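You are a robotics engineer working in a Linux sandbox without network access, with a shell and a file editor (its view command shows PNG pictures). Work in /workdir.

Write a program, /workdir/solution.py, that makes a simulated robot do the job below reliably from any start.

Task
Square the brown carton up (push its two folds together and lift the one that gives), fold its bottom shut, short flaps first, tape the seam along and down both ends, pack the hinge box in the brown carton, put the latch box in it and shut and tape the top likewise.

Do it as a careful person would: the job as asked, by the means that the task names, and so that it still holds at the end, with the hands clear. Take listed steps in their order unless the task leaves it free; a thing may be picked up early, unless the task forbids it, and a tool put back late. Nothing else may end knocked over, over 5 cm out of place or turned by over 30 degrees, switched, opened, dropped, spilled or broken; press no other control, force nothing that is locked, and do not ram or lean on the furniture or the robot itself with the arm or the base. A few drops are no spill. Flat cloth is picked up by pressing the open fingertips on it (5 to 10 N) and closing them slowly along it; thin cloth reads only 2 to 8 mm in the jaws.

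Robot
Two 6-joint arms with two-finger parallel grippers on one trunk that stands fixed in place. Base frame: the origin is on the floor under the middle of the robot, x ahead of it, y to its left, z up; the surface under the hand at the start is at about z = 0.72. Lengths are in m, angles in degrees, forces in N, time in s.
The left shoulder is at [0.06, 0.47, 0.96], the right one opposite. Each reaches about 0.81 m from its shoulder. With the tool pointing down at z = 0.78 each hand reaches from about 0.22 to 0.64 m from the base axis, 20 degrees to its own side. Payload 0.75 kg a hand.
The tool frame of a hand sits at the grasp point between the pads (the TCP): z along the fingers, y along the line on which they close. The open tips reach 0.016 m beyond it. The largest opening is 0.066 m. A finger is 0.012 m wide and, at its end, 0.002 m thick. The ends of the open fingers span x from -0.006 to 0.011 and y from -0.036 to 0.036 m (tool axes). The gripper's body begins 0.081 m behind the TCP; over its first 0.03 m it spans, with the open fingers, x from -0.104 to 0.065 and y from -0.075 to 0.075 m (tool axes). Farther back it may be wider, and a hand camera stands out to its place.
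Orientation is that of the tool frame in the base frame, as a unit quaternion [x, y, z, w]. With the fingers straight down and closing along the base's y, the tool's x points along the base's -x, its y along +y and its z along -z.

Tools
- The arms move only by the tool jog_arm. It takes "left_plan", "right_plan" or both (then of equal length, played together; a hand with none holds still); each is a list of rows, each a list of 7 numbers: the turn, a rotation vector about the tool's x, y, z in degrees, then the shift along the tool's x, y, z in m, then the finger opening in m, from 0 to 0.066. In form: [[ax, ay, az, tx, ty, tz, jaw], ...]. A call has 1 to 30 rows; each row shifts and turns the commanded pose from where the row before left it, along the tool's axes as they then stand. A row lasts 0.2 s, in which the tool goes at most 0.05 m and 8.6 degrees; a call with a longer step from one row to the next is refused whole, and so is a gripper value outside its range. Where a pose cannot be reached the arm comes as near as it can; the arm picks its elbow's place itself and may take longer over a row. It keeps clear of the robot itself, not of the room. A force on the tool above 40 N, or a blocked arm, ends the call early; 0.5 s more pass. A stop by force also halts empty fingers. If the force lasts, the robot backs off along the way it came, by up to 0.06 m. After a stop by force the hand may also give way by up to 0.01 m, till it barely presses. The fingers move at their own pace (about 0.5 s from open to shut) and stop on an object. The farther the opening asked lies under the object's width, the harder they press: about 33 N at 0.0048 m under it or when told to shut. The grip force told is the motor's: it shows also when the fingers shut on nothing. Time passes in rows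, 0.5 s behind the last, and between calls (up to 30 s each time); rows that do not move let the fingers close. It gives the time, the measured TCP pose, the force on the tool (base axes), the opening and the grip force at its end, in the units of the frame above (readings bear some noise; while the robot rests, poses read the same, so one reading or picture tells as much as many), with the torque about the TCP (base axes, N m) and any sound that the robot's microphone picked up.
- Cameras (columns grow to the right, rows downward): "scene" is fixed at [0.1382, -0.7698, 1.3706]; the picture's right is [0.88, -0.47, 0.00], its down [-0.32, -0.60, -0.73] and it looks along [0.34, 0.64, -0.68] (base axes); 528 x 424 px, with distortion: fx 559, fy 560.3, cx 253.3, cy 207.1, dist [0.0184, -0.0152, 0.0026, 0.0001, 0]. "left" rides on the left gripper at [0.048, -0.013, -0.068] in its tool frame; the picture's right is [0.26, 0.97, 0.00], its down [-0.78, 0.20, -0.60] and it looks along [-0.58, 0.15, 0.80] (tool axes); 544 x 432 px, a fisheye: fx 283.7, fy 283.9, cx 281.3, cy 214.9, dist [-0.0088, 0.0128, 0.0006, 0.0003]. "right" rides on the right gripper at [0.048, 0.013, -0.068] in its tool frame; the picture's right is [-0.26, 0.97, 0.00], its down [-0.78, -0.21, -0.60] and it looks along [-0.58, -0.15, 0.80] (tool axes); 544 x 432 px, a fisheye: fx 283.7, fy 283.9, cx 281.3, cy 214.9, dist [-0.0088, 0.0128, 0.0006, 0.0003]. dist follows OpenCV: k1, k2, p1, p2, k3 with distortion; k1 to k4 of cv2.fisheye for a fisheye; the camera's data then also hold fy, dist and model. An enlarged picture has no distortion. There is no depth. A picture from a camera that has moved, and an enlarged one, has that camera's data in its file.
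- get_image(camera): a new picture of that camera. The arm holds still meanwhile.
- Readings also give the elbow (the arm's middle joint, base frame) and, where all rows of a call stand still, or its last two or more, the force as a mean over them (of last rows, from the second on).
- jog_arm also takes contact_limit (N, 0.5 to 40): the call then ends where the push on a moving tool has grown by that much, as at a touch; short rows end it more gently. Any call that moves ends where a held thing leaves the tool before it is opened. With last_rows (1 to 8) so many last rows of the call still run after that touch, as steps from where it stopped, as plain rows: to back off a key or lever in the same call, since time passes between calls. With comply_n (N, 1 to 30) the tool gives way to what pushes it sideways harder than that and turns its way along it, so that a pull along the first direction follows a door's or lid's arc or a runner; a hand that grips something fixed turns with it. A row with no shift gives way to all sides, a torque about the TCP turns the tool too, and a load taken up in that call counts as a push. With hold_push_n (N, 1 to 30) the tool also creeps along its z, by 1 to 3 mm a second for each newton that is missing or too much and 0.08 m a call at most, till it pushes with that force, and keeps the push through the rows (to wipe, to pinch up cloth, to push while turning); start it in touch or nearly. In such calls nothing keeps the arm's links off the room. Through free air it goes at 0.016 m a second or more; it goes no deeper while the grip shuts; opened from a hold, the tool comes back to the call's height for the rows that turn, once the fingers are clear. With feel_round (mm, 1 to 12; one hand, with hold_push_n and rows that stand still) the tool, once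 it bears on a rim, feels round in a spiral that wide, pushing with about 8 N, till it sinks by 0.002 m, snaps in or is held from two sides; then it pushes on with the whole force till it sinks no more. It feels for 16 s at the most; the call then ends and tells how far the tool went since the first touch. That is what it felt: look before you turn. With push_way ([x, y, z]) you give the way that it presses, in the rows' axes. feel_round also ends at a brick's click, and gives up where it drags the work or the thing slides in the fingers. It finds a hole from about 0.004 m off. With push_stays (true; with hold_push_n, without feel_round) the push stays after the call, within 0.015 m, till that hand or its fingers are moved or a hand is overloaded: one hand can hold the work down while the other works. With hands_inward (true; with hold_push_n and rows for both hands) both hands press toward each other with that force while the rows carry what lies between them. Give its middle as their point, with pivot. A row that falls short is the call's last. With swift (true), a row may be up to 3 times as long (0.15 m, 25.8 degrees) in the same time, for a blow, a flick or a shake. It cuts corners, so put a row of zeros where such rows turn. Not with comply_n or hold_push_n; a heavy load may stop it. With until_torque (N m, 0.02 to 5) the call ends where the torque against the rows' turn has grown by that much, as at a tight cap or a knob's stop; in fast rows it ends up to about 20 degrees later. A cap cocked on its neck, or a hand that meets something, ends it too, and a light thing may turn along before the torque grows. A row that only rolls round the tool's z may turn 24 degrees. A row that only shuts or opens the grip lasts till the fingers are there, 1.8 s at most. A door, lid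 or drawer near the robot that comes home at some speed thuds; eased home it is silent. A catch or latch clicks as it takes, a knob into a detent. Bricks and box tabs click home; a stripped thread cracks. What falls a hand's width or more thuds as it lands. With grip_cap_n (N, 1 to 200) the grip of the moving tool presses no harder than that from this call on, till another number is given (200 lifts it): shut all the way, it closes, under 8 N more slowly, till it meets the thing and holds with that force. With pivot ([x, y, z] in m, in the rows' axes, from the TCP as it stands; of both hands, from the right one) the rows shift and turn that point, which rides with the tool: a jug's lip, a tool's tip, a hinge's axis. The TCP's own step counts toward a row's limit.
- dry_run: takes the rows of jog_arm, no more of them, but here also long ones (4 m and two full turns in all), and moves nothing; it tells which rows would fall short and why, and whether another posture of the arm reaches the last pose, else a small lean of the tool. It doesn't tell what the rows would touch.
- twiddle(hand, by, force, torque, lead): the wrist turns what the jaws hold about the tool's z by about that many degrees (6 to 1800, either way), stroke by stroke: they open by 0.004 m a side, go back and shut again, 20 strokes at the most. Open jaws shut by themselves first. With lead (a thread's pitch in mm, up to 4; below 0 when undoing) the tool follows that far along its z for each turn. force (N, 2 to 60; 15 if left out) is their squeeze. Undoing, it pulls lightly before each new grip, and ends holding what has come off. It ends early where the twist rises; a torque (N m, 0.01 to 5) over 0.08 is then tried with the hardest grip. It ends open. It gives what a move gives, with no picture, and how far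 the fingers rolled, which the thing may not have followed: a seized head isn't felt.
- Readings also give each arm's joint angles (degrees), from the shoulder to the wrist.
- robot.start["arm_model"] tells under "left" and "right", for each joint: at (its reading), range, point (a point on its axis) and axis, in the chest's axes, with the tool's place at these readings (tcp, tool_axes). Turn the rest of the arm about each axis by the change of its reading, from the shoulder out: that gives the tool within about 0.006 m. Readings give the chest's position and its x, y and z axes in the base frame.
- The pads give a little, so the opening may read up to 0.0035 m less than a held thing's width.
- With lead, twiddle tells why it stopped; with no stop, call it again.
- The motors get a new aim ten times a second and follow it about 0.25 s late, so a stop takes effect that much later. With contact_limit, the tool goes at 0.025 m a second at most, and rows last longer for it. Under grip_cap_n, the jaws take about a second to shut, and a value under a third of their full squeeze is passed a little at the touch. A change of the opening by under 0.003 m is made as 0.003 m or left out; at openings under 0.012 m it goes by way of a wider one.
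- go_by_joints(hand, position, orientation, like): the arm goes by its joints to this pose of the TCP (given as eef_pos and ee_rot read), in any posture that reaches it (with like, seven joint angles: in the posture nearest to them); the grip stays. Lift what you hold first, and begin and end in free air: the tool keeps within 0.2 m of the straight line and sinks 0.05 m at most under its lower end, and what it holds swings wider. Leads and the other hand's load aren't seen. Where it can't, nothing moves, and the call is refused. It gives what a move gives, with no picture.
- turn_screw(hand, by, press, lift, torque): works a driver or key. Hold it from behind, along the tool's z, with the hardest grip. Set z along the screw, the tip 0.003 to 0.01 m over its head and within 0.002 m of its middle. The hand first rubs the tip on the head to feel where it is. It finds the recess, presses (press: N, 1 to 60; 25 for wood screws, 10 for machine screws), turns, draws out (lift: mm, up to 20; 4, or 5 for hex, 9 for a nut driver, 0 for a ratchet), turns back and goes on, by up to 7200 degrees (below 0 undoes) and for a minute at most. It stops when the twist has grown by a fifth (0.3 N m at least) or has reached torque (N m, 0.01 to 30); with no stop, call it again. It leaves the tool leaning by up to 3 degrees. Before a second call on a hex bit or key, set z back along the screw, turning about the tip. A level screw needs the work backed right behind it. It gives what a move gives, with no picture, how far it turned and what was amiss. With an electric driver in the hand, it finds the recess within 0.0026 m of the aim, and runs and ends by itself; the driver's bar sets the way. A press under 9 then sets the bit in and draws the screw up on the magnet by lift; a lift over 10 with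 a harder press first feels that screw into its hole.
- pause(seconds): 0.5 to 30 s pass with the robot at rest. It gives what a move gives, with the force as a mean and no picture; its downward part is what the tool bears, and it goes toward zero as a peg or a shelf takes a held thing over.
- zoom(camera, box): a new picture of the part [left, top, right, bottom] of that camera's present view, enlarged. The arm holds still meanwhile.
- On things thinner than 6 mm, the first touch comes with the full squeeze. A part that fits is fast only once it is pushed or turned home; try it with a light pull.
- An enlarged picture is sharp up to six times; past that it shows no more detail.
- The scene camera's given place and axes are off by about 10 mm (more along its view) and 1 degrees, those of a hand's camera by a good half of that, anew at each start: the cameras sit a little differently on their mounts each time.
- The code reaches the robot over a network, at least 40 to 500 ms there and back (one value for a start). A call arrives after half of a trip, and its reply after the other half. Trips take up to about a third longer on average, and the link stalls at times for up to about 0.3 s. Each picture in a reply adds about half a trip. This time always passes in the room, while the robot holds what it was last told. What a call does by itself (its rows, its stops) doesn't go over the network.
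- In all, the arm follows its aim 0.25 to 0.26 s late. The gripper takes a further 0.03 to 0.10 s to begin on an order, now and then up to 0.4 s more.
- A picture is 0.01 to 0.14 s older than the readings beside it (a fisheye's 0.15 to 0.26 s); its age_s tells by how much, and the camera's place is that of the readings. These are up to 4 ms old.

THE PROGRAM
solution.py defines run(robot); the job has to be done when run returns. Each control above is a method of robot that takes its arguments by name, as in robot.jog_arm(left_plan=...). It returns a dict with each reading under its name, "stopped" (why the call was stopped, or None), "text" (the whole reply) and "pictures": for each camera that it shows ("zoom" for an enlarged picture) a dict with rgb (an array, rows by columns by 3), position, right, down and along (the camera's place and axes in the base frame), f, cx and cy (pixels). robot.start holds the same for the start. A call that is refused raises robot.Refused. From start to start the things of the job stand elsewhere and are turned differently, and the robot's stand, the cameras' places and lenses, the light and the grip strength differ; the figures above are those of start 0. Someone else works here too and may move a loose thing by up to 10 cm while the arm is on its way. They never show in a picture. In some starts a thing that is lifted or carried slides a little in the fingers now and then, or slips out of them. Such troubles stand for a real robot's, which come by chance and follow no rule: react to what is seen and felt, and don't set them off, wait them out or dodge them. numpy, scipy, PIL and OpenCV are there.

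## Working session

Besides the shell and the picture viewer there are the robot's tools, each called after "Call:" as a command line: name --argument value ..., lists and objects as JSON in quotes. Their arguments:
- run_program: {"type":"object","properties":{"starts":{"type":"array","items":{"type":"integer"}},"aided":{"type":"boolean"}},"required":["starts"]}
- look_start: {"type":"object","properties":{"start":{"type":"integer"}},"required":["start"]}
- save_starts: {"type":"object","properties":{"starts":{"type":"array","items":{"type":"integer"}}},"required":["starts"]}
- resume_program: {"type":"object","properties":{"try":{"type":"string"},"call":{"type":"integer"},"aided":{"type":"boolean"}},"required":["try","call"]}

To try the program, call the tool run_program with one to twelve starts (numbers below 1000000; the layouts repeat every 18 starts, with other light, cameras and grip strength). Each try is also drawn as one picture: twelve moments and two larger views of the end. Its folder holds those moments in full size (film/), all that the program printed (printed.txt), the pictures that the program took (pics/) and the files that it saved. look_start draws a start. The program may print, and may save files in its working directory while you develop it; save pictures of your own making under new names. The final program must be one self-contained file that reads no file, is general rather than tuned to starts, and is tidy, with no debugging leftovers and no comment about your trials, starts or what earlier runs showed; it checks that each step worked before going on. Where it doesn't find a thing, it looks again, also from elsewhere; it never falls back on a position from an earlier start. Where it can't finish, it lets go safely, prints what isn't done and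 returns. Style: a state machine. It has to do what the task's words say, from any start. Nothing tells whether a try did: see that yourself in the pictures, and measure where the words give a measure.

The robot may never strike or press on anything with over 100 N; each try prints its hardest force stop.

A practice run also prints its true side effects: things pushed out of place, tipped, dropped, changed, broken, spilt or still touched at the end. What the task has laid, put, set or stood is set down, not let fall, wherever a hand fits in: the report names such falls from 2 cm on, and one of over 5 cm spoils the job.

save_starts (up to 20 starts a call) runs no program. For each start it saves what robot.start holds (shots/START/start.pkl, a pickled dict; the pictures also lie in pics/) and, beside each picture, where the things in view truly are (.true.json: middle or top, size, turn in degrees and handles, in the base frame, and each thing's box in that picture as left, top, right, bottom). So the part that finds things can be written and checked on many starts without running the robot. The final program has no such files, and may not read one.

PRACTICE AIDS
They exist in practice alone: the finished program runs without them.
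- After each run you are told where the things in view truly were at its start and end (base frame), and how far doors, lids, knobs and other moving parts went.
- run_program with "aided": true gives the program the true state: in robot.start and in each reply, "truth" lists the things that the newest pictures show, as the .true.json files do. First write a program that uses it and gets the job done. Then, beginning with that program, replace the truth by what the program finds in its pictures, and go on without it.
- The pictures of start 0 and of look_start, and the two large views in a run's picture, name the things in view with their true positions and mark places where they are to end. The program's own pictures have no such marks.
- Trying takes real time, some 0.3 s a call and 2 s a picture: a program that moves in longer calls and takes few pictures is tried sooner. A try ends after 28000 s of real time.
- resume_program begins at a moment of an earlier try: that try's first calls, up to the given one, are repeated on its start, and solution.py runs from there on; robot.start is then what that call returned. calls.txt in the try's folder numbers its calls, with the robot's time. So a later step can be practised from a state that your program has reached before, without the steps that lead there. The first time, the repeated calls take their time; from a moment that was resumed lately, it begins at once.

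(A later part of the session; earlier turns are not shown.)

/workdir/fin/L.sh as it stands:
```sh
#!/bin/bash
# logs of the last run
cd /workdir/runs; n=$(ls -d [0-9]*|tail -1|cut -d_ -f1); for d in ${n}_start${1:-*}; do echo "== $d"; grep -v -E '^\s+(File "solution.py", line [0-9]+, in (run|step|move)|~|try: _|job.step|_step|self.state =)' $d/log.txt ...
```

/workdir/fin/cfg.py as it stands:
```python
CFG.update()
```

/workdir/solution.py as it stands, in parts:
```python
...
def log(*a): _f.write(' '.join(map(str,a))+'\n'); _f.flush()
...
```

Call:
run_program --starts '[1,2,3,4,5,6]' --aided true

```text
start 1: the program ran to its end; ended at 922 s after 429 calls; force stops 0; side effects: none; picture: runs/067_start1/film.png
truly, at the start (base frame, m): brown carton middle [0.456, -0.131, 0.722], turned -95.0 degrees; hinge box middle [0.26, 0.11, 0.734], turned 26.0 degrees; brown carton inside top [0.417, -0.128, 0.798], turned -95.0 degrees; latch box middle [0.458, 0.136, 0.737], turned -142.0 degrees; brown carton front bottom flap middle [0.373, -0.123, 0.722], turned to 0.0 degrees (shut 90.0, open 0.0); brown carton left bottom flap middle [0.38, -0.089, 0.728], turned to 0.0 degrees (shut 90.0, open 0.0); brown carton back bottom flap middle [0.359, -0.273, 0.731], turned to 0.0 degrees (shut 90.0, open 0.0); brown carton left wall middle [0.46, -0.096, 0.728], turned to 2.0 degrees (shut 90.0, open 0.0); brown carton back wall middle [0.442, -0.281, 0.731], turned to 178.0 degrees (shut 90.0, open 0.0); brown carton front top flap middle [0.54, -0.139, 0.722], turned to 0.0 degrees (shut 90.0, open 0.0); brown carton left top flap middle [0.539, -0.104, 0.728], turned to 0.0 degrees (shut 90.0, open 0.0); brown carton back top flap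 middle [0.526, -0.288, 0.731], turned to 0.0 degrees (shut 90.0, open 0.0); leaflet middle [0.709, -0.19, 0.853], turned -104.0 degrees; red tape gun middle [0.385, -0.468, 0.749], turned 16.0 degrees
truly, at the end (base frame, m): brown carton middle [0.412, -0.086, 0.767], turned -48.0 degrees; red tape gun middle [0.387, -0.47, 0.749], turned 15.0 degrees; brown carton right top flap middle [0.404, -0.192, 0.809], turned to 90.0 degrees (shut 90.0, open 0.0); brown carton right wall middle [0.429, -0.22, 0.767], turned to 90.0 degrees (shut 90.0, open 0.0); brown carton back top flap middle [0.326, -0.162, 0.813], turned to 90.2 degrees (shut 90.0, open 0.0); brown carton back wall middle [0.297, -0.188, 0.767], turned to 90.0 degrees (shut 90.0, open 0.0); brown carton front top flap middle [0.384, -0.111, 0.813], turned to 90.3 degrees (shut 90.0, open 0.0); brown carton left top flap middle [0.306, -0.082, 0.809], turned to 90.0 degrees (shut 90.0, open 0.0); brown carton left wall middle [0.28, -0.053, 0.767], turned to 90.0 degrees (shut 90.0, open 0.0); leaflet middle [0.709, -0.19, 0.853], turned -104.0 degrees
truly, parts that move: brown carton front bottom flap turns from 90 (shut) to 0 (open) degrees: 0 at the start, -42 to 90.6 on the way, 90 at the end; brown carton left bottom flap turns from 90 (shut) to 0 (open) degrees: 0 at the start, 0 to 144.3 on the way, 89.7 at the end; brown carton back bottom flap turns from 90 (shut) to 0 (open) degrees: 0 at the start, -51.4 to 90.7 on the way, 90 at the end; brown carton left wall turns from 90 (shut) to 0 (open) degrees: 2 at the start, 2 to 135 on the way, 90 at the end; brown carton back wall turns from 90 (shut) to 0 (open) degrees: 178 at the start, 45 to 178 on the way, 90 at the end; brown carton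 front top flap turns from 90 (shut) to 0 (open) degrees: 0 at the start, -77.3 to 91.1 on the way, 90.3 at the end; brown carton left top flap turns from 90 (shut) to 0 (open) degrees: 0 at the start, 0 to 144.5 on the way, 90 at the end; brown carton back top flap turns from 90 (shut) to 0 (open) degrees: 0 at the start, -79.2 to 91.1 on the way, 90.2 at the end
While taping the seam: the arm was stopped: stopped in row 6 (right hand): the held thing left the tool; the commanded pose is now the measured one.

start 2: the program ran to its end; ended at 472 s after 223 calls; force stops 0; side effects: none; picture: runs/067_start2/film.png
truly, at the start (base frame, m): brown carton middle [0.417, -0.069, 0.722], turned -63.0 degrees; hinge box middle [0.287, 0.151, 0.734], turned -122.0 degrees; brown carton inside top [0.382, -0.087, 0.798], turned -63.0 degrees; latch box middle [0.49, 0.174, 0.737], turned 62.0 degrees; brown carton back bottom flap middle [0.412, -0.241, 0.731], turned to 0.0 degrees (shut 90.0, open 0.0); brown carton back wall middle [0.486, -0.202, 0.731], turned to 178.0 degrees (shut 90.0, open 0.0); brown carton back top flap middle [0.561, -0.164, 0.731], turned to 0.0 degrees (shut 90.0, open 0.0); brown carton front bottom flap middle [0.343, -0.108, 0.722], turned to 0.0 degrees (shut 90.0, open 0.0); brown carton left bottom flap middle [0.33, -0.075, 0.728], turned to 0.0 degrees (shut 90.0, open 0.0); brown carton left wall middle [0.401, -0.038, 0.728], turned to 2.0 degrees (shut 90.0, open 0.0); red tape gun middle [0.501, -0.4, 0.749], turned 3.0 degrees; brown carton front top flap middle [0.492, -0.031, 0.722], turned to 0.0 degrees (shut 90.0, open 0.0); brown carton left top flap middle [0.472, -0.001, 0.728], turned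 to 0.0 degrees (shut 90.0, open 0.0); leaflet middle [0.733, -0.05, 0.853], turned -82.0 degrees
truly, at the end (base frame, m): brown carton middle [0.388, 0.069, 0.819], turned -112.0 degrees; hinge box middle [0.298, 0.33, 0.734], turned 0.0 degrees; latch box middle [0.541, 0.295, 0.737], turned 90.0 degrees; red tape gun middle [0.423, -0.551, 0.749], turned 8.0 degrees; brown carton left bottom flap middle [0.305, 0.077, 0.918], turned to 0.1 degrees (shut 90.0, open 0.0); brown carton front bottom flap middle [0.31, 0.1, 0.819], turned to 0.1 degrees (shut 90.0, open 0.0); brown carton back top flap middle [0.409, -0.104, 0.821], turned to 0.3 degrees (shut 90.0, open 0.0); brown carton left wall middle [0.379, 0.047, 0.918], turned to 61.2 degrees (shut 90.0, open 0.0); brown carton back wall middle [0.331, -0.073, 0.821], turned to 118.8 degrees (shut 90.0, open 0.0); brown carton left top flap middle [0.453, 0.018, 0.918], turned to 0.1 degrees (shut 90.0, open 0.0); brown carton front top flap middle [0.466, 0.038, 0.819], turned to 1.2 degrees (shut 90.0, open 0.0); brown carton back bottom flap middle [0.253, -0.042, 0.821], turned to 0.3 degrees (shut 90.0, open 0.0); brown carton right top flap middle [0.414, -0.08, 0.722], turned to 1.1 degrees (shut 90.0, open 0.0); brown carton right wall middle [0.34, -0.051, 0.722], turned to 61.2 degrees (shut 90.0, open 0.0)
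truly, parts that move: brown carton back bottom flap turns from 90 (shut) to 0 (open) degrees: 0 at the start, 0 to 0.4 on the way, 0.3 at the end; brown carton back wall turns from 90 (shut) to 0 (open) degrees: 178 at the start, 47.2 to 178 on the way, 118.8 at the end; brown carton back top flap turns from 90 (shut) to 0 (open) degrees: 0 at the start, 0 to 0.4 on the way, 0.3 at the end; brown carton front bottom flap turns from 90 (shut) to 0 (open) degrees: 0 at the start, 0 to 0.1 on the way, 0.1 at the end; brown carton left bottom flap turns from 90 (shut) to 0 (open) degrees: 0 at the start, 0 to 0.1 on the way, 0.1 at the end; brown carton left wall turns from 90 (shut) to 0 (open) degrees: 2 at the start, 2 to 132.8 on the way, 61.2 at the end; brown carton front top flap turns from 90 (shut) to 0 (open) degrees: 0 at the start, 0 to 1.4 on the way, 1.2 at the end; brown carton left top flap turns from 90 (shut) to 0 (open) degrees: 0 at the start, 0 to 0.1 on the way, 0.1 at the end
While making room: the hinge box is not in the jaws.
While squaring the carton up: the arm was stopped: stopped in row 23 (right hand): the arm was blocked; the commanded pose is now the measured one.
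While squaring the carton up: the carton is not to be seen as it should stand.
While squaring the carton up: the carton is not to be seen as it should stand.
While squaring the carton up: the carton is not to be seen as it should stand.
While squaring the carton up: the carton is not to be seen as it should stand.
n
    try: _run(robot)
         ~~~~^^^^^^^
  File "solution.py", line 1629, in run
    job.step()
    ~~~~~~~~^^
  File "solution.py", line 1739, in step
    _step(self)
    ~~~~~^^^^^^
  File "solution.py", line 1618, in step
    raise RuntimeError('too many visits')
RuntimeError: too many visits

start 3: the program ran to its end; ended at 1152 s after 484 calls; force stops 0; side effects: none; picture: runs/067_start3/film.png
truly, at the start (base frame, m): brown carton middle [0.406, -0.204, 0.722], turned -82.0 degrees; hinge box middle [0.35, 0.049, 0.734], turned 33.0 degrees; brown carton inside top [0.367, -0.21, 0.798], turned -82.0 degrees; latch box middle [0.494, 0.136, 0.737], turned -133.0 degrees; brown carton back bottom flap middle [0.345, -0.365, 0.731], turned to 0.0 degrees (shut 90.0, open 0.0); brown carton back wall middle [0.428, -0.353, 0.731], turned to 178.0 degrees (shut 90.0, open 0.0); brown carton back top flap middle [0.511, -0.34, 0.731], turned to 0.0 degrees (shut 90.0, open 0.0); brown carton front bottom flap middle [0.323, -0.217, 0.722], turned to 0.0 degrees (shut 90.0, open 0.0); brown carton left bottom flap middle [0.322, -0.181, 0.728], turned to 0.0 degrees (shut 90.0, open 0.0); brown carton left wall middle [0.401, -0.17, 0.728], turned to 2.0 degrees (shut 90.0, open 0.0); brown carton front top flap middle [0.489, -0.192, 0.722], turned to 0.0 degrees (shut 90.0, open 0.0); brown carton left top flap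 middle [0.48, -0.158, 0.728], turned to 0.0 degrees (shut 90.0, open 0.0); red tape gun middle [0.422, -0.61, 0.749], turned -9.0 degrees; leaflet middle [0.702, -0.236, 0.853], turned -101.0 degrees
truly, at the end (base frame, m): brown carton middle [0.308, -0.182, 0.841], turned -44.0 degrees; hinge box middle [0.3, 0.332, 0.734], turned 1.0 degrees; brown carton inside top [0.361, -0.127, 0.881], turned -44.0 degrees; latch box middle [0.539, 0.3, 0.737], turned -135.0 degrees; brown carton back bottom flap middle [0.389, -0.1, 0.887], turned to 90.3 degrees (shut 90.0, open 0.0); brown carton left bottom flap middle [0.309, -0.076, 0.883], turned to 90.0 degrees (shut 90.0, open 0.0); brown carton back wall middle [0.416, -0.073, 0.841], turned to 90.6 degrees (shut 90.0, open 0.0); brown carton left wall middle [0.282, -0.049, 0.841], turned to 89.4 degrees (shut 90.0, open 0.0); brown carton front bottom flap middle [0.334, -0.155, 0.887], turned to 90.3 degrees (shut 90.0, open 0.0); brown carton right bottom flap middle [0.415, -0.179, 0.883], turned to 90.0 degrees (shut 90.0, open 0.0); brown carton back top flap middle [0.416, -0.073, 0.758], turned to -0.2 degrees (shut 90.0, open 0.0); brown carton right wall middle [0.442, -0.205, 0.841], turned to 89.4 degrees (shut 90.0, open 0.0); brown carton left top flap middle [0.282, -0.049, 0.762], turned to 0.0 degrees (shut 90.0, open 0.0); red tape gun middle [0.431, -0.552, 0.749], turned 7.0 degrees; brown carton front top flap middle [0.308, -0.181, 0.758], turned to 1.2 degrees (shut 90.0, open 0.0); brown carton right top flap middle [0.442, -0.206, 0.762], turned to -0.0 degrees (shut 90.0, open 0.0)
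truly, parts that move: brown carton back bottom flap turns from 90 (shut) to 0 (open) degrees: 0 at the start, -50.6 to 90.7 on the way, 90.3 at the end; brown carton back wall turns from 90 (shut) to 0 (open) degrees: 178 at the start, 45 to 178 on the way, 90.6 at the end; brown carton back top flap turns from 90 (shut) to 0 (open) degrees: 0 at the start, -2.4 to 3.3 on the way, -0.2 at the end; brown carton front bottom flap turns from 90 (shut) to 0 (open) degrees: 0 at the start, -43 to 90.7 on the way, 90.3 at the end; brown carton left bottom flap turns from 90 (shut) to 0 (open) degrees: 0 at the start, 0 to 144.4 on the way, 90 at the end; brown carton left wall turns from 90 (shut) to 0 (open) degrees: 2 at the start, 2 to 135 on the way, 89.4 at the end; brown carton front top flap turns from 90 (shut) to 0 (open) degrees: 0 at the start, -2.5 to 3.7 on the way, 1.2 at the end; brown carton left top flap turns from 90 (shut) to 0 (open) degrees: 0 at the start, 0 to 0 on the way, 0 at the end
n
    try: _run(robot)
         ~~~~^^^^^^^
  File "solution.py", line 1629, in run
    job.step()
    ~~~~~~~~^^
  File "solution.py", line 1739, in step
    _step(self)
    ~~~~~^^^^^^
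  File "solution.py", line 1618, in step
    raise RuntimeError('too many visits')
RuntimeError: too many visits

start 4: the program ran to its end; ended at 1080 s after 489 calls; force stops 0; side effects: none; picture: runs/067_start4/film.png
truly, at the start (base frame, m): brown carton middle [0.32, -0.135, 0.722], turned -90.0 degrees; hinge box middle [0.289, 0.209, 0.734], turned 125.0 degrees; brown carton inside top [0.28, -0.135, 0.798], turned -90.0 degrees; latch box middle [0.476, 0.156, 0.737], turned -110.0 degrees; brown carton left top flap middle [0.4, -0.1, 0.728], turned to 0.0 degrees (shut 90.0, open 0.0); brown carton left wall middle [0.32, -0.1, 0.728], turned to 2.0 degrees (shut 90.0, open 0.0); brown carton back top flap middle [0.404, -0.285, 0.731], turned to 0.0 degrees (shut 90.0, open 0.0); brown carton back wall middle [0.32, -0.285, 0.731], turned to 178.0 degrees (shut 90.0, open 0.0); brown carton front top flap middle [0.404, -0.135, 0.722], turned to 0.0 degrees (shut 90.0, open 0.0); brown carton back bottom flap middle [0.236, -0.285, 0.731], turned to 0.0 degrees (shut 90.0, open 0.0); brown carton left bottom flap middle [0.24, -0.1, 0.728], turned to 0.0 degrees (shut 90.0, open 0.0); brown carton front bottom flap middle [0.236, -0.135, 0.722], turned to 0.0 degrees (shut 90.0, open 0.0); leaflet middle [0.699, -0.21, 0.853], turned -90.0 degrees; folding rule middle [0.73, 0.26, 0.737], turned -92.0 degrees
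truly, at the end (base frame, m): brown carton middle [0.297, -0.179, 0.841], turned -47.0 degrees; hinge box middle [0.298, 0.333, 0.734], turned -179.0 degrees; brown carton inside top [0.353, -0.126, 0.881], turned -47.0 degrees; latch box middle [0.538, 0.304, 0.737], turned -89.0 degrees; brown carton right bottom flap middle [0.404, -0.18, 0.885], turned to 87.6 degrees (shut 90.0, open 0.0); brown carton right wall middle [0.43, -0.208, 0.841], turned to 89.3 degrees (shut 90.0, open 0.0); brown carton front bottom flap middle [0.319, -0.158, 0.91], turned to 52.7 degrees (shut 90.0, open 0.0); brown carton right top flap middle [0.43, -0.208, 0.762], turned to -0.0 degrees (shut 90.0, open 0.0); brown carton back bottom flap middle [0.388, -0.095, 0.91], turned to 52.6 degrees (shut 90.0, open 0.0); brown carton front top flap middle [0.298, -0.178, 0.758], turned to 1.2 degrees (shut 90.0, open 0.0); brown carton left bottom flap middle [0.303, -0.073, 0.885], turned to 87.6 degrees (shut 90.0, open 0.0); brown carton back wall middle [0.41, -0.074, 0.841], turned to 90.7 degrees (shut 90.0, open 0.0); red tape gun middle [0.453, -0.675, 0.747], turned 11.0 degrees; brown carton left wall middle [0.277, -0.045, 0.841], turned to 89.3 degrees (shut 90.0, open 0.0); brown carton back top flap middle [0.41, -0.075, 0.758], turned to 0.8 degrees (shut 90.0, open 0.0); leaflet middle [0.699, -0.21, 0.853], turned -90.0 degrees
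truly, parts that move: brown carton left top flap turns from 90 (shut) to 0 (open) degrees: 0 at the start, 0 to 0 on the way, 0 at the end; brown carton left wall turns from 90 (shut) to 0 (open) degrees: 2 at the start, 2 to 135 on the way, 89.3 at the end; brown carton back top flap turns from 90 (shut) to 0 (open) degrees: 0 at the start, -1.9 to 3.8 on the way, 0.8 at the end; brown carton back wall turns from 90 (shut) to 0 (open) degrees: 178 at the start, 45 to 178 on the way, 90.7 at the end; brown carton front top flap turns from 90 (shut) to 0 (open) degrees: 0 at the start, -3.1 to 4.2 on the way, 1.2 at the end; brown carton back bottom flap turns from 90 (shut) to 0 (open) degrees: 0 at the start, -50 to 90.6 on the way, 52.6 at the end; brown carton left bottom flap turns from 90 (shut) to 0 (open) degrees: 0 at the start, 0 to 143.8 on the way, 87.6 at the end; brown carton front bottom flap turns from 90 (shut) to 0 (open) degrees: 0 at the start, -40.7 to 90.5 on the way, 52.7 at the end
While taping the seam: the arm was stopped: stopped in row 5 (right hand): the held thing left the tool; the commanded pose is now the measured one.
While taping the seam: the tape gun is not to be seen.
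While taping the seam: the tape gun is not to be seen.
n
    try: _run(robot)
         ~~~~^^^^^^^
  File "solution.py", line 1629, in run
    job.step()
    ~~~~~~~~^^
  File "solution.py", line 1739, in step
    _step(self)
    ~~~~~^^^^^^
  File "solution.py", line 1618, in step
    raise RuntimeError('too many visits')
RuntimeError: too many visits

start 5: the program ran to its end; ended at 226 s after 133 calls; force stops 0; side effects: none; picture: runs/067_start5/film.png
truly, at the start (base frame, m): brown carton middle [0.37, -0.135, 0.722], turned -90.0 degrees; hinge box middle [0.294, 0.056, 0.734], turned -35.0 degrees; brown carton inside top [0.33, -0.135, 0.798], turned -90.0 degrees; latch box middle [0.285, 0.203, 0.737], turned -126.0 degrees; brown carton left wall middle [0.37, -0.1, 0.728], turned to 2.0 degrees (shut 90.0, open 0.0); brown carton left top flap middle [0.45, -0.1, 0.728], turned to 0.0 degrees (shut 90.0, open 0.0); brown carton left bottom flap middle [0.29, -0.1, 0.728], turned to 0.0 degrees (shut 90.0, open 0.0); brown carton back wall middle [0.37, -0.285, 0.731], turned to 178.0 degrees (shut 90.0, open 0.0); brown carton back bottom flap middle [0.286, -0.285, 0.731], turned to 0.0 degrees (shut 90.0, open 0.0); brown carton front top flap middle [0.454, -0.135, 0.722], turned to 0.0 degrees (shut 90.0, open 0.0); brown carton back top flap middle [0.454, -0.285, 0.731], turned to 0.0 degrees (shut 90.0, open 0.0); brown carton front bottom flap middle [0.286, -0.135, 0.722], turned to 0.0 degrees (shut 90.0, open 0.0); red tape gun middle [0.404, -0.556, 0.749], turned 10.0 degrees
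truly, at the end (base frame, m): brown carton middle [0.422, 0.048, 0.722], turned -96.0 degrees; hinge box middle [0.541, 0.303, 0.734], turned 0.0 degrees; brown carton inside top [0.383, 0.052, 0.798], turned -96.0 degrees; latch box middle [0.301, 0.332, 0.737], turned -180.0 degrees; brown carton back wall middle [0.407, -0.101, 0.731], turned to 178.0 degrees (shut 90.0, open 0.0); brown carton back top flap middle [0.491, -0.109, 0.731], turned to 0.0 degrees (shut 90.0, open 0.0); brown carton back bottom flap middle [0.324, -0.093, 0.731], turned to 0.0 degrees (shut 90.0, open 0.0); brown carton left wall middle [0.425, 0.083, 0.728], turned to 2.0 degrees (shut 90.0, open 0.0); brown carton front top flap middle [0.505, 0.04, 0.722], turned to 0.1 degrees (shut 90.0, open 0.0); brown carton front bottom flap middle [0.339, 0.056, 0.722], turned to 0.1 degrees (shut 90.0, open 0.0); brown carton left top flap middle [0.505, 0.075, 0.728], turned to 0.0 degrees (shut 90.0, open 0.0); brown carton left bottom flap middle [0.346, 0.091, 0.728], turned to 0.0 degrees (shut 90.0, open 0.0); leaflet middle [0.749, -0.21, 0.853], turned -90.0 degrees
truly, parts that move: brown carton left wall turns from 90 (shut) to 0 (open) degrees: 2 at the start, 2 to 2 on the way, 2 at the end; brown carton left top flap turns from 90 (shut) to 0 (open) degrees: 0 at the start, 0 to 0 on the way, 0 at the end; brown carton left bottom flap turns from 90 (shut) to 0 (open) degrees: 0 at the start, 0 to 0 on the way, 0 at the end; brown carton back wall turns from 90 (shut) to 0 (open) degrees: 178 at the start, 178 to 178 on the way, 178 at the end; brown carton back bottom flap turns from 90 (shut) to 0 (open) degrees: 0 at the start, 0 to 0 on the way, 0 at the end; brown carton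 front top flap turns from 90 (shut) to 0 (open) degrees: 0 at the start, 0 to 0.1 on the way, 0.1 at the end; brown carton back top flap turns from 90 (shut) to 0 (open) degrees: 0 at the start, 0 to 0 on the way, 0 at the end; brown carton front bottom flap turns from 90 (shut) to 0 (open) degrees: 0 at the start, 0 to 0.1 on the way, 0.1 at the end
While making room: the hinge box is not in the jaws.
n
    try: _run(robot)
         ~~~~^^^^^^^
  File "solution.py", line 1629, in run
    job.step()
    ~~~~~~~~^^
  File "solution.py", line 1739, in step
    _step(self)
    ~~~~~^^^^^^
  File "solution.py", line 1618, in step
    raise RuntimeError('too many visits')
RuntimeError: too many visits

start 6: the program ran to its end; ended at 108 s after 55 calls; force stops 0; side effects: none; picture: runs/067_start6/film.png
truly, at the start (base frame, m): brown carton middle [0.42, -0.185, 0.722], turned -90.0 degrees; hinge box middle [0.41, 0.122, 0.734], turned 110.0 degrees; brown carton inside top [0.38, -0.185, 0.798], turned -90.0 degrees; latch box middle [0.557, 0.009, 0.737], turned 130.0 degrees; brown carton back wall middle [0.42, -0.335, 0.731], turned to 178.0 degrees (shut 90.0, open 0.0); brown carton right wall middle [0.42, -0.37, 0.724], turned to 2.0 degrees (shut 90.0, open 0.0); brown carton back bottom flap middle [0.336, -0.335, 0.731], turned to 0.0 degrees (shut 90.0, open 0.0); brown carton back top flap middle [0.504, -0.335, 0.731], turned to 0.0 degrees (shut 90.0, open 0.0); brown carton right bottom flap middle [0.34, -0.37, 0.724], turned to -0.0 degrees (shut 90.0, open 0.0); brown carton right top flap middle [0.5, -0.37, 0.724], turned to -0.0 degrees (shut 90.0, open 0.0); brown carton left wall middle [0.42, -0.15, 0.728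], turned to 2.0 degrees (shut 90.0, open 0.0); brown carton front bottom flap middle [0.336, -0.185, 0.722], turned to 0.0 degrees (shut 90.0, open 0.0); brown carton front top flap middle [0.504, -0.185, 0.722], turned to 0.0 degrees (shut 90.0, open 0.0); brown carton left bottom flap middle [0.34, -0.15, 0.728], turned to 0.0 degrees (shut 90.0, open 0.0); brown carton left top flap middle [0.5, -0.15, 0.728], turned to 0.0 degrees (shut 90.0, open 0.0); red tape gun middle [0.454, -0.606, 0.749], turned 10.0 degrees
truly, at the end (base frame, m): brown carton middle [0.42, -0.185, 0.722], turned -90.0 degrees; hinge box middle [0.544, 0.3, 0.734], turned 135.0 degrees; brown carton inside top [0.38, -0.185, 0.798], turned -90.0 degrees; latch box middle [0.557, 0.009, 0.737], turned 130.0 degrees; brown carton right bottom flap middle [0.34, -0.37, 0.724], turned to -0.0 degrees (shut 90.0, open 0.0); brown carton back bottom flap middle [0.336, -0.335, 0.731], turned to 0.0 degrees (shut 90.0, open 0.0); brown carton back wall middle [0.42, -0.335, 0.731], turned to 178.0 degrees (shut 90.0, open 0.0); brown carton right wall middle [0.42, -0.37, 0.724], turned to 2.0 degrees (shut 90.0, open 0.0); brown carton right top flap middle [0.5, -0.37, 0.724], turned to -0.0 degrees (shut 90.0, open 0.0); brown carton back top flap middle [0.504, -0.335, 0.731], turned to 0.0 degrees (shut 90.0, open 0.0); red tape gun middle [0.454, -0.606, 0.749], turned 10.0 degrees; brown carton front bottom flap middle [0.336, -0.185, 0.722], turned to 0.0 degrees (shut 90.0, open 0.0); brown carton left bottom flap middle [0.34, -0.15, 0.728], turned to 0.0 degrees (shut 90.0, open 0.0); brown carton left wall middle [0.42, -0.15, 0.728], turned to 2.0 degrees (shut 90.0, open 0.0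); brown carton front top flap middle [0.504, -0.185, 0.722], turned to 0.0 degrees (shut 90.0, open 0.0); brown carton left top flap middle [0.5, -0.15, 0.728], turned to 0.0 degrees (shut 90.0, open 0.0)
truly, parts that move: brown carton back wall turns from 90 (shut) to 0 (open) degrees: 178 at the start, 178 to 178 on the way, 178 at the end; brown carton right wall turns from 90 (shut) to 0 (open) degrees: 2 at the start, 2 to 2 on the way, 2 at the end; brown carton back bottom flap turns from 90 (shut) to 0 (open) degrees: 0 at the start, 0 to 0 on the way, 0 at the end; brown carton back top flap turns from 90 (shut) to 0 (open) degrees: 0 at the start, 0 to 0 on the way, 0 at the end; brown carton right bottom flap turns from 90 (shut) to 0 (open) degrees: -0 at the start, -0 to -0 on the way, -0 at the end; brown carton right top flap turns from 90 (shut) to 0 (open) degrees: -0 at the start, -0 to -0 on the way, -0 at the end; brown carton left wall turns from 90 (shut) to 0 (open) degrees: 2 at the start, 2 to 2 on the way, 2 at the end; brown carton front bottom flap turns from 90 (shut) to 0 (open) degrees: 0 at the start, 0 to 0 on the way, 0 at the end
While making room: the left camera cannot be brought to a viewpoint.
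While making room: the left camera cannot be brought to a viewpoint.
While making room: the left camera cannot be brought to a viewpoint.
While making room: the left camera cannot be brought to a viewpoint.
While making room: the left camera cannot be brought to a viewpoint.
n
    try: _run(robot)
         ~~~~^^^^^^^
  File "solution.py", line 1629, in run
    job.step()
    ~~~~~~~~^^
  File "solution.py", line 1739, in step
    _step(self)
    ~~~~~^^^^^^
  File "solution.py", line 1618, in step
    raise RuntimeError('too many visits')
RuntimeError: too many visits
```

```bash
cd /workdir/fin; ./L.sh 1 150 | grep -v -E 'confirm|^\[' | cut -c1-135
```

```text
== 067_start1
24   flat [ 0.4507 -0.2023 84.9142] [ 1.2  3.4 -0.1]
26   locate hinge box None true [ 0.262  0.114 25.914] z 0.734 tilt 0
26   locate latch box [ 0.458  0.138 38.342] true [   0.46     0.139 -142.086] z 0.737 tilt 0 err -1.9 -1.6 0.4
28   locate hinge box [ 0.26   0.113 26.099] true [ 0.262  0.114 25.914] z 0.734 tilt 0 err -1.4 -1.0 0.2
30   locate latch box [ 0.458  0.139 38.172] true [   0.46     0.139 -142.086] z 0.737 tilt 0 err -2.1 -0.5 0.3
35   held latch box [-2.6 -1.9 12.2] tilt 0 gap 0.0445
36   held latch box [-2.2 -1.3 12.5] tilt 0 gap 0.0445
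37   held latch box [-2.3 -2.7 12.4] tilt 0 gap 0.0445
38   held latch box [-2.7 -3.5 11.6] tilt 1 gap 0.0445
42   locate hinge box [ 0.26   0.113 26.319] true [ 0.262  0.114 25.914] z 0.734 tilt 0 err -1.5 -0.7 0.4
42   locate latch box None true [   0.545    0.3   -136.086] z 0.737 tilt 0
44   locate latch box None true [   0.545    0.3   -136.086] z 0.737 tilt 0
46   locate latch box [ 0.544  0.298 43.768] true [   0.545    0.3   -136.086] z 0.737 tilt 0 err -0.7 -2.2 -0.1
48   locate hinge box [ 0.26   0.113 26.445] true [ 0.262  0.114 25.914] z 0.734 tilt 0 err -1.9 -1.1 0.5
53   held hinge box [-0.7  0.7  8.9] tilt 0 gap 0.0475
54   held hinge box [-0.8  0.6  9.5] tilt 0 gap 0.0475
55   held hinge box [-1.9  0.8  8.9] tilt 1 gap 0.0475
56   held hinge box [-1.7  1.5  8.2] tilt 1 gap 0.0475
60   locate hinge box [0.299 0.333 0.512] true [ 0.304  0.333 -0.086] z 0.734 tilt 0 err -5.1 -0.1 0.6
60   locate latch box [ 0.54   0.301 45.869] true [   0.545    0.3   -136.086] z 0.737 tilt 0 err -4.7 1.1 2.0
74   locate tape gun [ 0.388 -0.465 16.546] true [ 0.386 -0.465 15.914] z 0.749 tilt 0 err 1.9 -0.6 0.6
80   held red tape gun [-45.   18.6   1.6] tilt 0 gap 0.0217
81   held red tape gun [-44.4  18.4   1. ] tilt 0 gap 0.0217
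85   locate tape gun [ 0.43  -0.548  8.983] true [ 0.428 -0.549  7.914] z 0.749 tilt 0 err 2.0 0.3 1.1
116   flat [ 0.4213 -0.0314 88.5433] [0.9 3.5 0.5]
136   carton x 0.4226 y 0.0409 h 88.2 z 0.079 sh 87.8 S 0 0 L 0 0 q 0.99 err 0.6 -0.3 h -0.4 sh -0 F 0 0 -0 0
148   carton x 0.3443 y 0.0291 h 91.3 z 0.121 sh 91.5 S -1 0 L -1 0 q 0.95 err 0.9 -0.2 h -0.1 sh 0 F -1 0 -1 0
157   carton x 0.3446 y 0.0268 h 88.4 z 0.121 sh 89.0 S -1 1 L -24 -27 q 0.96 err 1.4 0.0 h -0.7 sh -0 F -1 1 -3 -0
167   carton x 0.3451 y 0.0250 h 88.4 z 0.121 sh 89.6 S 84 82 L -24 -27 q 0.97 err 0.7 -0.3 h -0.1 sh 0 F -2 -4 -2 -0
178   carton x 0.3472 y 0.0253 h 88.8 z 0.121 sh 88.7 S 84 89 L 52 51 q 0.98 err 0.8 -0.5 h -0.7 sh 0 F -4 1 -0 -1
190   carton x 0.3536 y -0.1304 h 131.7 z 0.121 sh 90.2 S 87 90 L 52 52 q 0.96 err 0.2 0.6 h -0.5 sh 0 F -0 3 0 -0
193   locate tape gun [ 0.429 -0.548  9.045] true [ 0.433 -0.548  8.543] z 0.749 tilt 0 err -3.7 0.7 0.5
199   held red tape gun [ 30.8 -17.4  31.5] tilt 0 gap 0.0217
200   held red tape gun [ 31.  -17.2  31.7] tilt 0 gap 0.0217
201   held red tape gun [ 30.9 -17.3  31.9] tilt 0 gap 0.0217
202   held red tape gun [ 30.9 -17.3  31.9] tilt 0 gap 0.0217
203   held red tape gun [ 26.6 -17.2  30.9] tilt 90 gap 0.0217
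204   held red tape gun [ 26.6 -17.2  30.9] tilt 90 gap 0.0217
205   held red tape gun [ 26.6 -17.2  30.9] tilt 90 gap 0.0217
206   held red tape gun [ 25.9 -16.8  31.2] tilt 90 gap 0.0217
207   held red tape gun [ 26.1 -16.8  31. ] tilt 90 gap 0.0217
208   held red tape gun [ 26.8 -16.9  30.7] tilt 90 gap 0.0217
209   held red tape gun [ 27.1 -17.3  30.9] tilt 90 gap 0.0217
210   held red tape gun [ 26.7 -17.3  30.4] tilt 90 gap 0.0217
211   held red tape gun [ 27.3 -17.9  30.4] tilt 90 gap 0.0217
212   held red tape gun [ 26.9 -16.9  30.7] tilt 90 gap 0.0217
213   held red tape gun [ 27.9 -16.6  30.5] tilt 90 gap 0.0217
214   held red tape gun [ 28.  -17.2  30.6] tilt 90 gap 0.0217
215   held red tape gun [ 27.9 -17.5  30.8] tilt 90 gap 0.0217
216   held red tape gun [ 28.3 -16.9  30.4] tilt 90 gap 0.0217
217   held red tape gun [ 27.9 -16.8  30.6] tilt 90 gap 0.0217
218   held red tape gun [ 28.7 -17.1  29.6] tilt 90 gap 0.0217
219   held red tape gun [ 29.  -17.9  28.7] tilt 90 gap 0.0217
220   held red tape gun [ 29.8 -17.5  29.1] tilt 90 gap 0.0217
221   held red tape gun [ 29.2 -17.3  30. ] tilt 90 gap 0.0217
222   held red tape gun [ 29.7 -16.5  30.3] tilt 90 gap 0.0217
223   held red tape gun [ 30.2 -16.7  30.4] tilt 90 gap 0.0217
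  h 224 heard: snap
224   held red tape gun [ 29.7 -16.   30.3] tilt 90 gap 0.0217
225   held red tape gun [ 29.2 -16.2  30.1] tilt 90 gap 0.0217
226   held red tape gun [ 29.2 -16.2  29.7] tilt 90 gap 0.0217
227   held red tape gun [ 31.1 -16.   33.2] tilt 4 gap 0.0217
228   held red tape gun [ 30.9 -16.9  33.8] tilt 2 gap 0.0217
229   held red tape gun [ 30.9 -17.2  33.5] tilt 2 gap 0.0217
230   held red tape gun [ 31.4 -16.7  33.8] tilt 1 gap 0.0217
231   held red tape gun [ 31.6 -16.3  32.1] tilt 0 gap 0.0217
237   carton x 0.3560 y -0.1276 h 132.1 z 0.121 sh 90.3 S 87 90 L 52 52 q 0.96 err 0.2 0.3 h -0.5 sh 0 F 0 0 0 0
    tints [0.51 0.54 0.54]
249   carton x 0.3459 y 0.0299 h 89.8 z 0.121 sh 90.0 S 87 90 L 52 52 q 0.96 err 0.5 -0.4 h -0.3 sh -0 F 0 0 0 0
262   carton x 0.3447 y 0.0287 h 89.9 z 0.047 sh 89.7 S -2 1 L 1 1 q 0.98 err 0.8 -0.1 h -0.4 sh 0 F -2 1 -0 -0
271   carton x 0.3457 y 0.0284 h 88.8 z 0.047 sh 89.9 S -2 0 L -45 -45 q 0.99 err 1.1 0.1 h -0.5 sh -0 F -2 0 -1 -2
275   locate hinge box [ 0.3    0.331 -0.07 ] true [0.3   0.331 0.543] z 0.734 tilt 0 err 0.7 0.1 -0.6
277   locate hinge box [ 0.3    0.331 -0.107] true [0.3   0.331 0.543] z 0.734 tilt 0 err 0.3 -0.4 -0.7
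282   held hinge box [15.  -1.   9.2] tilt 0 gap 0.0475
283   held hinge box [14.1 -0.5  9.5] tilt 1 gap 0.0475
284   held hinge box [16.1 -0.3  9. ] tilt 1 gap 0.0475
285   held hinge box [16.1 -0.3  9. ] tilt 1 gap 0.0475
286   held hinge box [16.4 -0.1  9.4] tilt 1 gap 0.0475
287   held hinge box [15.6  0.6  8.8] tilt 1 gap 0.0475
288   held hinge box [16.   0.2  8.9] tilt 1 gap 0.0475
294   carton x 0.3457 y 0.0284 h 88.6 z 0.047 sh 89.4 S -2 1 L -44 -45 q 0.99 err 1.2 0.1 h -0.6 sh 0 F -2 1 -0 -2
298   locate latch box [ 0.54   0.301 45.886] true [   0.541    0.302 -135.457] z 0.737 tilt 0 err -0.8 -0.6 1.3
300   locate latch box [ 0.54   0.301 44.586] true [   0.541    0.302 -135.457] z 0.737 tilt 0 err -0.4 -0.3 0.0
305   held latch box [15.1  0.7 12. ] tilt 0 gap 0.0445
306   held latch box [16.4  1.1 11.4] tilt 0 gap 0.0445
307   held latch box [16.  -0.2 12.6] tilt 1 gap 0.0445
308   held latch box [16.  -0.2 12.6] tilt 1 gap 0.0445
309   held latch box [16.8  0.2 12.3] tilt 0 gap 0.0445
310   held hinge box [31.8  4.3 62.7] tilt 0 gap 0.0445
310   held latch box [15.9  0.1 13.1] tilt 0 gap 0.0445
311   held hinge box [27.6  3.4 43.5] tilt 0 gap 0.0445
311   held latch box [16.5  0.3 12.4] tilt 0 gap 0.0445
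317   carton x 0.3458 y 0.0283 h 88.6 z 0.047 sh 89.5 S -2 0 L -44 -45 q 0.99 err 1.3 0.0 h -0.7 sh 0 F -2 0 -0 -2
327   carton x 0.3455 y 0.0284 h 88.6 z 0.047 sh 89.6 S 87 87 L -45 -47 q 0.99 err 1.0 0.1 h -0.7 sh 0 F 1 1 -1 -4
338   carton x 0.3478 y 0.0313 h 88.3 z 0.047 sh 90.0 S 87 87 L 51 51 q 0.99 err 0.4 -0.0 h -0.3 sh -0 F -0 -0 -1 -2
344   now hinge box [0.349 0.029 0.742] -> [ 0.354 -0.128  0.74 ] yaw -139.0 tilt 1
344   now latch box [0.353 0.026 0.773] -> [ 0.359 -0.128  0.771] yaw -140.0 tilt 1
350   carton x 0.3554 y -0.1308 h 132.0 z 0.047 sh 89.7 S 87 87 L 52 53 q 0.99 err 1.1 -0.4 h -0.3 sh 0 F -0 -0 0 1
353   locate tape gun [ 0.433 -0.548  7.073] true [ 0.436 -0.548  6.543] z 0.749 tilt 0 err -2.4 0.0 0.5
359   held red tape gun [ 27.6 -17.5  30.4] tilt 0 gap 0.0217
360   held red tape gun [ 27.4 -17.4  30.6] tilt 0 gap 0.0217
361   now red tape gun [ 0.431 -0.552  0.77 ] -> [ 0.415 -0.567  0.749] yaw 4.0 tilt 0
  !! 361 While taping the seam: the arm was stopped: stopped in row 6 (right hand): the held thing left the tool; the commanded pose is
367   carton x 0.3553 y -0.1308 h 132.0 z 0.047 sh 89.5 S 87 87 L 53 53 q 0.99 err 1.0 -0.4 h -0.3 sh 0 F -0 -0 0 1
370   locate tape gun [ 0.417 -0.563  4.705] true [ 0.421 -0.564  4.543] z 0.749 tilt 0 err -3.6 0.5 0.2
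376   held red tape gun [ 33.5 -16.8  30.8] tilt 0 gap 0.0217
377   held red tape gun [ 33.7 -16.8  31.4] tilt 0 gap 0.0217
378   held red tape gun [ 33.7 -16.7  31.9] tilt 0 gap 0.0217
379   held red tape gun [ 33.7 -16.7  31.9] tilt 0 gap 0.0217
380   held red tape gun [ 27.4 -17.7  32.5] tilt 94 gap 0.0217
381   held red tape gun [ 27.4 -17.7  32.5] tilt 94 gap 0.0217
382   held red tape gun [ 27.4 -17.7  32.5] tilt 94 gap 0.0217
383   held red tape gun [ 27.4 -17.6  32.1] tilt 94 gap 0.0217
384   held red tape gun [ 27.4 -16.9  32.7] tilt 94 gap 0.0217
385   held red tape gun [ 27.8 -17.3  32.2] tilt 93 gap 0.0217
386   held red tape gun [ 27.9 -16.9  31.7] tilt 93 gap 0.0217
387   held red tape gun [ 27.7 -18.3  31.7] tilt 93 gap 0.0217
388   held red tape gun [ 27.4 -18.7  31.2] tilt 95 gap 0.0217
389   held red tape gun [ 27.9 -18.6  31.5] tilt 95 gap 0.0217
390   held red tape gun [ 26.5 -22.   29.4] tilt 94 gap 0.0238
391   held red tape gun [ 30.7 -18.1  31.1] tilt 93 gap 0.0217
392   held red tape gun [ 31.  -17.6  30.6] tilt 93 gap 0.0217
393   held red tape gun [ 30.9 -17.5  30.7] tilt 93 gap 0.0217
394   held red tape gun [ 30.3 -16.8  31.1] tilt 93 gap 0.0217
395   held red tape gun [ 32.2 -18.1  30. ] tilt 92 gap 0.0217
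396   held red tape gun [ 31.5 -18.8  29.7] tilt 91 gap 0.0217
397   held red tape gun [ 33.3 -17.2  29.1] tilt 91 gap 0.0217
398   held red tape gun [ 33.7 -15.9  29.9] tilt 91 gap 0.0220
399   held red tape gun [ 34.4 -16.   30.2] tilt 90 gap 0.0220
400   held red tape gun [ 34.4 -15.5  30.6] tilt 91 gap 0.0220
  h 401 heard: snap
401   held red tape gun [ 33.  -16.   30.7] tilt 90 gap 0.0220
402   held red tape gun [ 33.2 -16.   29.9] tilt 91 gap 0.0220
403   held red tape gun [ 32.5 -15.8  30.7] tilt 91 gap 0.0220
404   held red tape gun [ 34.7 -17.2  33.2] tilt 3 gap 0.0217
405   held red tape gun [ 34.6 -16.5  33. ] tilt 3 gap 0.0217
406   held red tape gun [ 34.7 -16.9  33.4] tilt 3 gap 0.0217
407   held red tape gun [ 35.2 -16.5  33. ] tilt 2 gap 0.0217
413   carton x 0.3577 y -0.1344 h 132.0 z 0.047 sh 89.8 S 87 87 L 53 53 q 0.95 err 1.3 -0.6 h -0.2 sh 0 F 0 0 0 0
    tints [0.51 0.51 0.57]
416   locate tape gun [ 0.436 -0.552  7.902] true [ 0.438 -0.552  7.543] z 0.749 tilt 0 err -2.3 0.3 0.4
422   held red tape gun [-48.1  17.1   1. ] tilt 0 gap 0.0217
423   held red tape gun [-48.   16.2   0.9] tilt 0 gap 0.0217
428   locate tape gun [ 0.389 -0.467 15.85 ] true [ 0.392 -0.467 15.543] z 0.749 tilt 0 err -2.8 0.1 0.3
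```

```bash
cd /workdir/fin; cat > L.sh <<'E'
#!/bin/bash
# L.sh START [RUN] : log of a run, shortened
cd /workdir/runs; n=${2:-$(ls -d [0-9]*|tail -1|cut -d_ -f1)}; for d in ${n}_start${1:-*}; do echo "== $d"; grep -v -E '^\s+(File "solution.py", line [0-9]+, in (run|step|move)|~|try: _|job.step|_step|self.state =)' $d/log.txt | grep -v -E '^\s+[~^]+$' | tr -s ' ' | cut -c1-150; done
E
./L.sh 2 | grep -v -E 'held|confirm' | sed -n '1,48p' | cut -c1-140; ./L.sh 5 | grep -v -E 'held|confirm|locate [hl]'
```

```text
== 067_start2
[0] CALIBRATE/bottom t=
24 flat [ 0.4542 -0.1331 117.7862] [3.1 2.8 0.8]
[24] PARK_BOXES/bottom t=58.7
26 locate hinge box None true [ 0.286 0.151 -121.214] z 0.734 tilt 0
26 locate latch box [ 0.489 0.176 63.269] true [ 0.489 0.177 62.786] z 0.737 tilt 0 err 0.2 -1.2 0.5
28 locate hinge box [ 0.288 0.152 58.834] true [ 0.286 0.151 -121.214] z 0.734 tilt 0 err 1.6 0.8 0.0
30 locate latch box [ 0.49 0.177 63.306] true [ 0.489 0.177 62.786] z 0.737 tilt 0 err 1.2 -0.3 0.5
[40] PARK_BOXES/bottom t=91.0
42 locate hinge box [ 0.287 0.152 59.14 ] true [ 0.286 0.151 -121.214] z 0.734 tilt 0 err 0.6 0.8 0.4
42 locate latch box None true [ 0.538 0.299 90.786] z 0.737 tilt 0
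44 locate latch box None true [ 0.538 0.299 90.786] z 0.737 tilt 0
46 locate latch box None true [ 0.538 0.299 90.786] z 0.737 tilt 0
48 locate latch box [ 0.539 0.297 -88.956] true [ 0.538 0.299 90.786] z 0.737 tilt 0 err 0.9 -1.9 0.3
50 locate hinge box [ 0.288 0.153 58.81 ] true [ 0.286 0.151 -121.214] z 0.734 tilt 0 err 1.3 1.6 0.0
52 now hinge box [0.287 0.151 0.734] -> [0.275 0.094 0.734] yaw -122.0 tilt 0
53 now hinge box [0.275 0.094 0.734] -> [0.272 0.076 0.734] yaw -122.0 tilt 0
 !! 55 While making room: the hinge box is not in the jaws.
[58] PARK_BOXES/bottom t=130.7
60 locate hinge box None true [ 0.272 0.076 -121.214] z 0.734 tilt 0
60 locate latch box [ 0.539 0.299 -89.905] true [ 0.538 0.299 90.786] z 0.737 tilt 0 err 1.0 0.3 -0.7
62 locate hinge box None true [ 0.272 0.076 -121.214] z 0.734 tilt 0
64 locate hinge box None true [ 0.272 0.076 -121.214] z 0.734 tilt 0
66 locate hinge box None true [ 0.272 0.076 -121.214] z 0.734 tilt 0
68 locate hinge box None true [ 0.272 0.076 -121.214] z 0.734 tilt 0
70 locate hinge box [ 0.272 0.078 58.355] true [ 0.272 0.076 -121.214] z 0.734 tilt 0 err -0.4 1.3 -0.4
72 locate hinge box [ 0.272 0.079 58.39 ] true [ 0.272 0.076 -121.214] z 0.734 tilt 0 err 0.2 2.2 -0.4
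[82] PARK_BOXES/bottom t=177.6
84 locate hinge box [0.295 0.331 0.968] true [0.295 0.331 0.786] z 0.734 tilt 0 err 0.1 0.8 0.2
84 locate latch box [ 0.539 0.299 -89.691] true [ 0.538 0.299 90.786] z 0.737 tilt 0 err 0.8 -0.1 -0.5
[85] FETCH_FLAT/bottom t=184.2
[94] FETCH_FLAT/bottom t=200.9
[103] FETCH_FLAT/bottom t=216.0
[112] FETCH_FLAT/bottom t=230.7
[114] READY_GUN/bottom t=
116 locate tape gun [ 0.507 -0.397 3.791] true [ 0.508 -0.397 3.786] z 0.749 tilt 0 err -1.2 -0.7 0.0
[125] READY_GUN/bottom t=259.0
127 locate tape gun [ 0.429 -0.547 9.413] true [ 0.432 -0.549 8.786] z 0.749 tilt 0 err -2.6 1.5 0.6
[127] RECALIBRATE/bottom t=
158 flat [ 0.4156 -0.0338 93.6783] [2.7 3.1 0.7]
[158] SQUARE/bottom t=339.2
 !! 170 While squaring the carton up: the arm was stopped: stopped in row 23 (right hand): the arm was blocked; the commanded pose is now th
[174] SQUARE/bottom t=379.9
[191] SQUARE/bottom t=424.0
194 carton !! None x 0.3624 y 0.0023 h 68.3 z 0.079 sh 61.2 S 0 1 L 0 0(np.float64(0.0207), array([ 0.95, 0.31, -0.01])) q 0.14 0.14 0.17 0.
197 carton !! None x 0.3624 y 0.0023 h 68.3 z 0.079 sh 61.2 S 0 1 L 0 0(np.float64(0.0207), array([ 0.95, 0.31, -0.01])) q 0.18 0.18 0.18 0.
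 !! 197 While squaring the carton up: the carton is not to be seen as it should stand.
[199] SQUARE/bottom t=435.7
== 067_start5
[0] CALIBRATE/bottom t=
24 flat [ 0.3677 -0.2112 89.7816] [-2.3 -1.2 -0.2]
[24] PARK_BOXES/bottom t=53.1
[46] PARK_BOXES/bottom t=92.2
54 now hinge box [0.294 0.056 0.734] -> [0.347 0.085 0.734] yaw -46.0 tilt 0
55 now hinge box [0.347 0.085 0.734] -> [0.379 0.103 0.734] yaw -43.0 tilt 0
 !! 57 While making room: the hinge box is not in the jaws.
[60] PARK_BOXES/bottom t=116.5
[76] PARK_BOXES/bottom t=141.2
[79] FETCH_FLAT/bottom t=146.4
[88] FETCH_FLAT/bottom t=160.7
[97] FETCH_FLAT/bottom t=173.6
[106] FETCH_FLAT/bottom t=186.5
[115] FETCH_FLAT/bottom t=199.4
[124] FETCH_FLAT/bottom t=212.5
[133] FETCH_FLAT/bottom t=225.5
Traceback (most recent call last):
RuntimeError: too many visits

 !! 133 n
 raise RuntimeError('too many visits')
RuntimeError: too many visits
```

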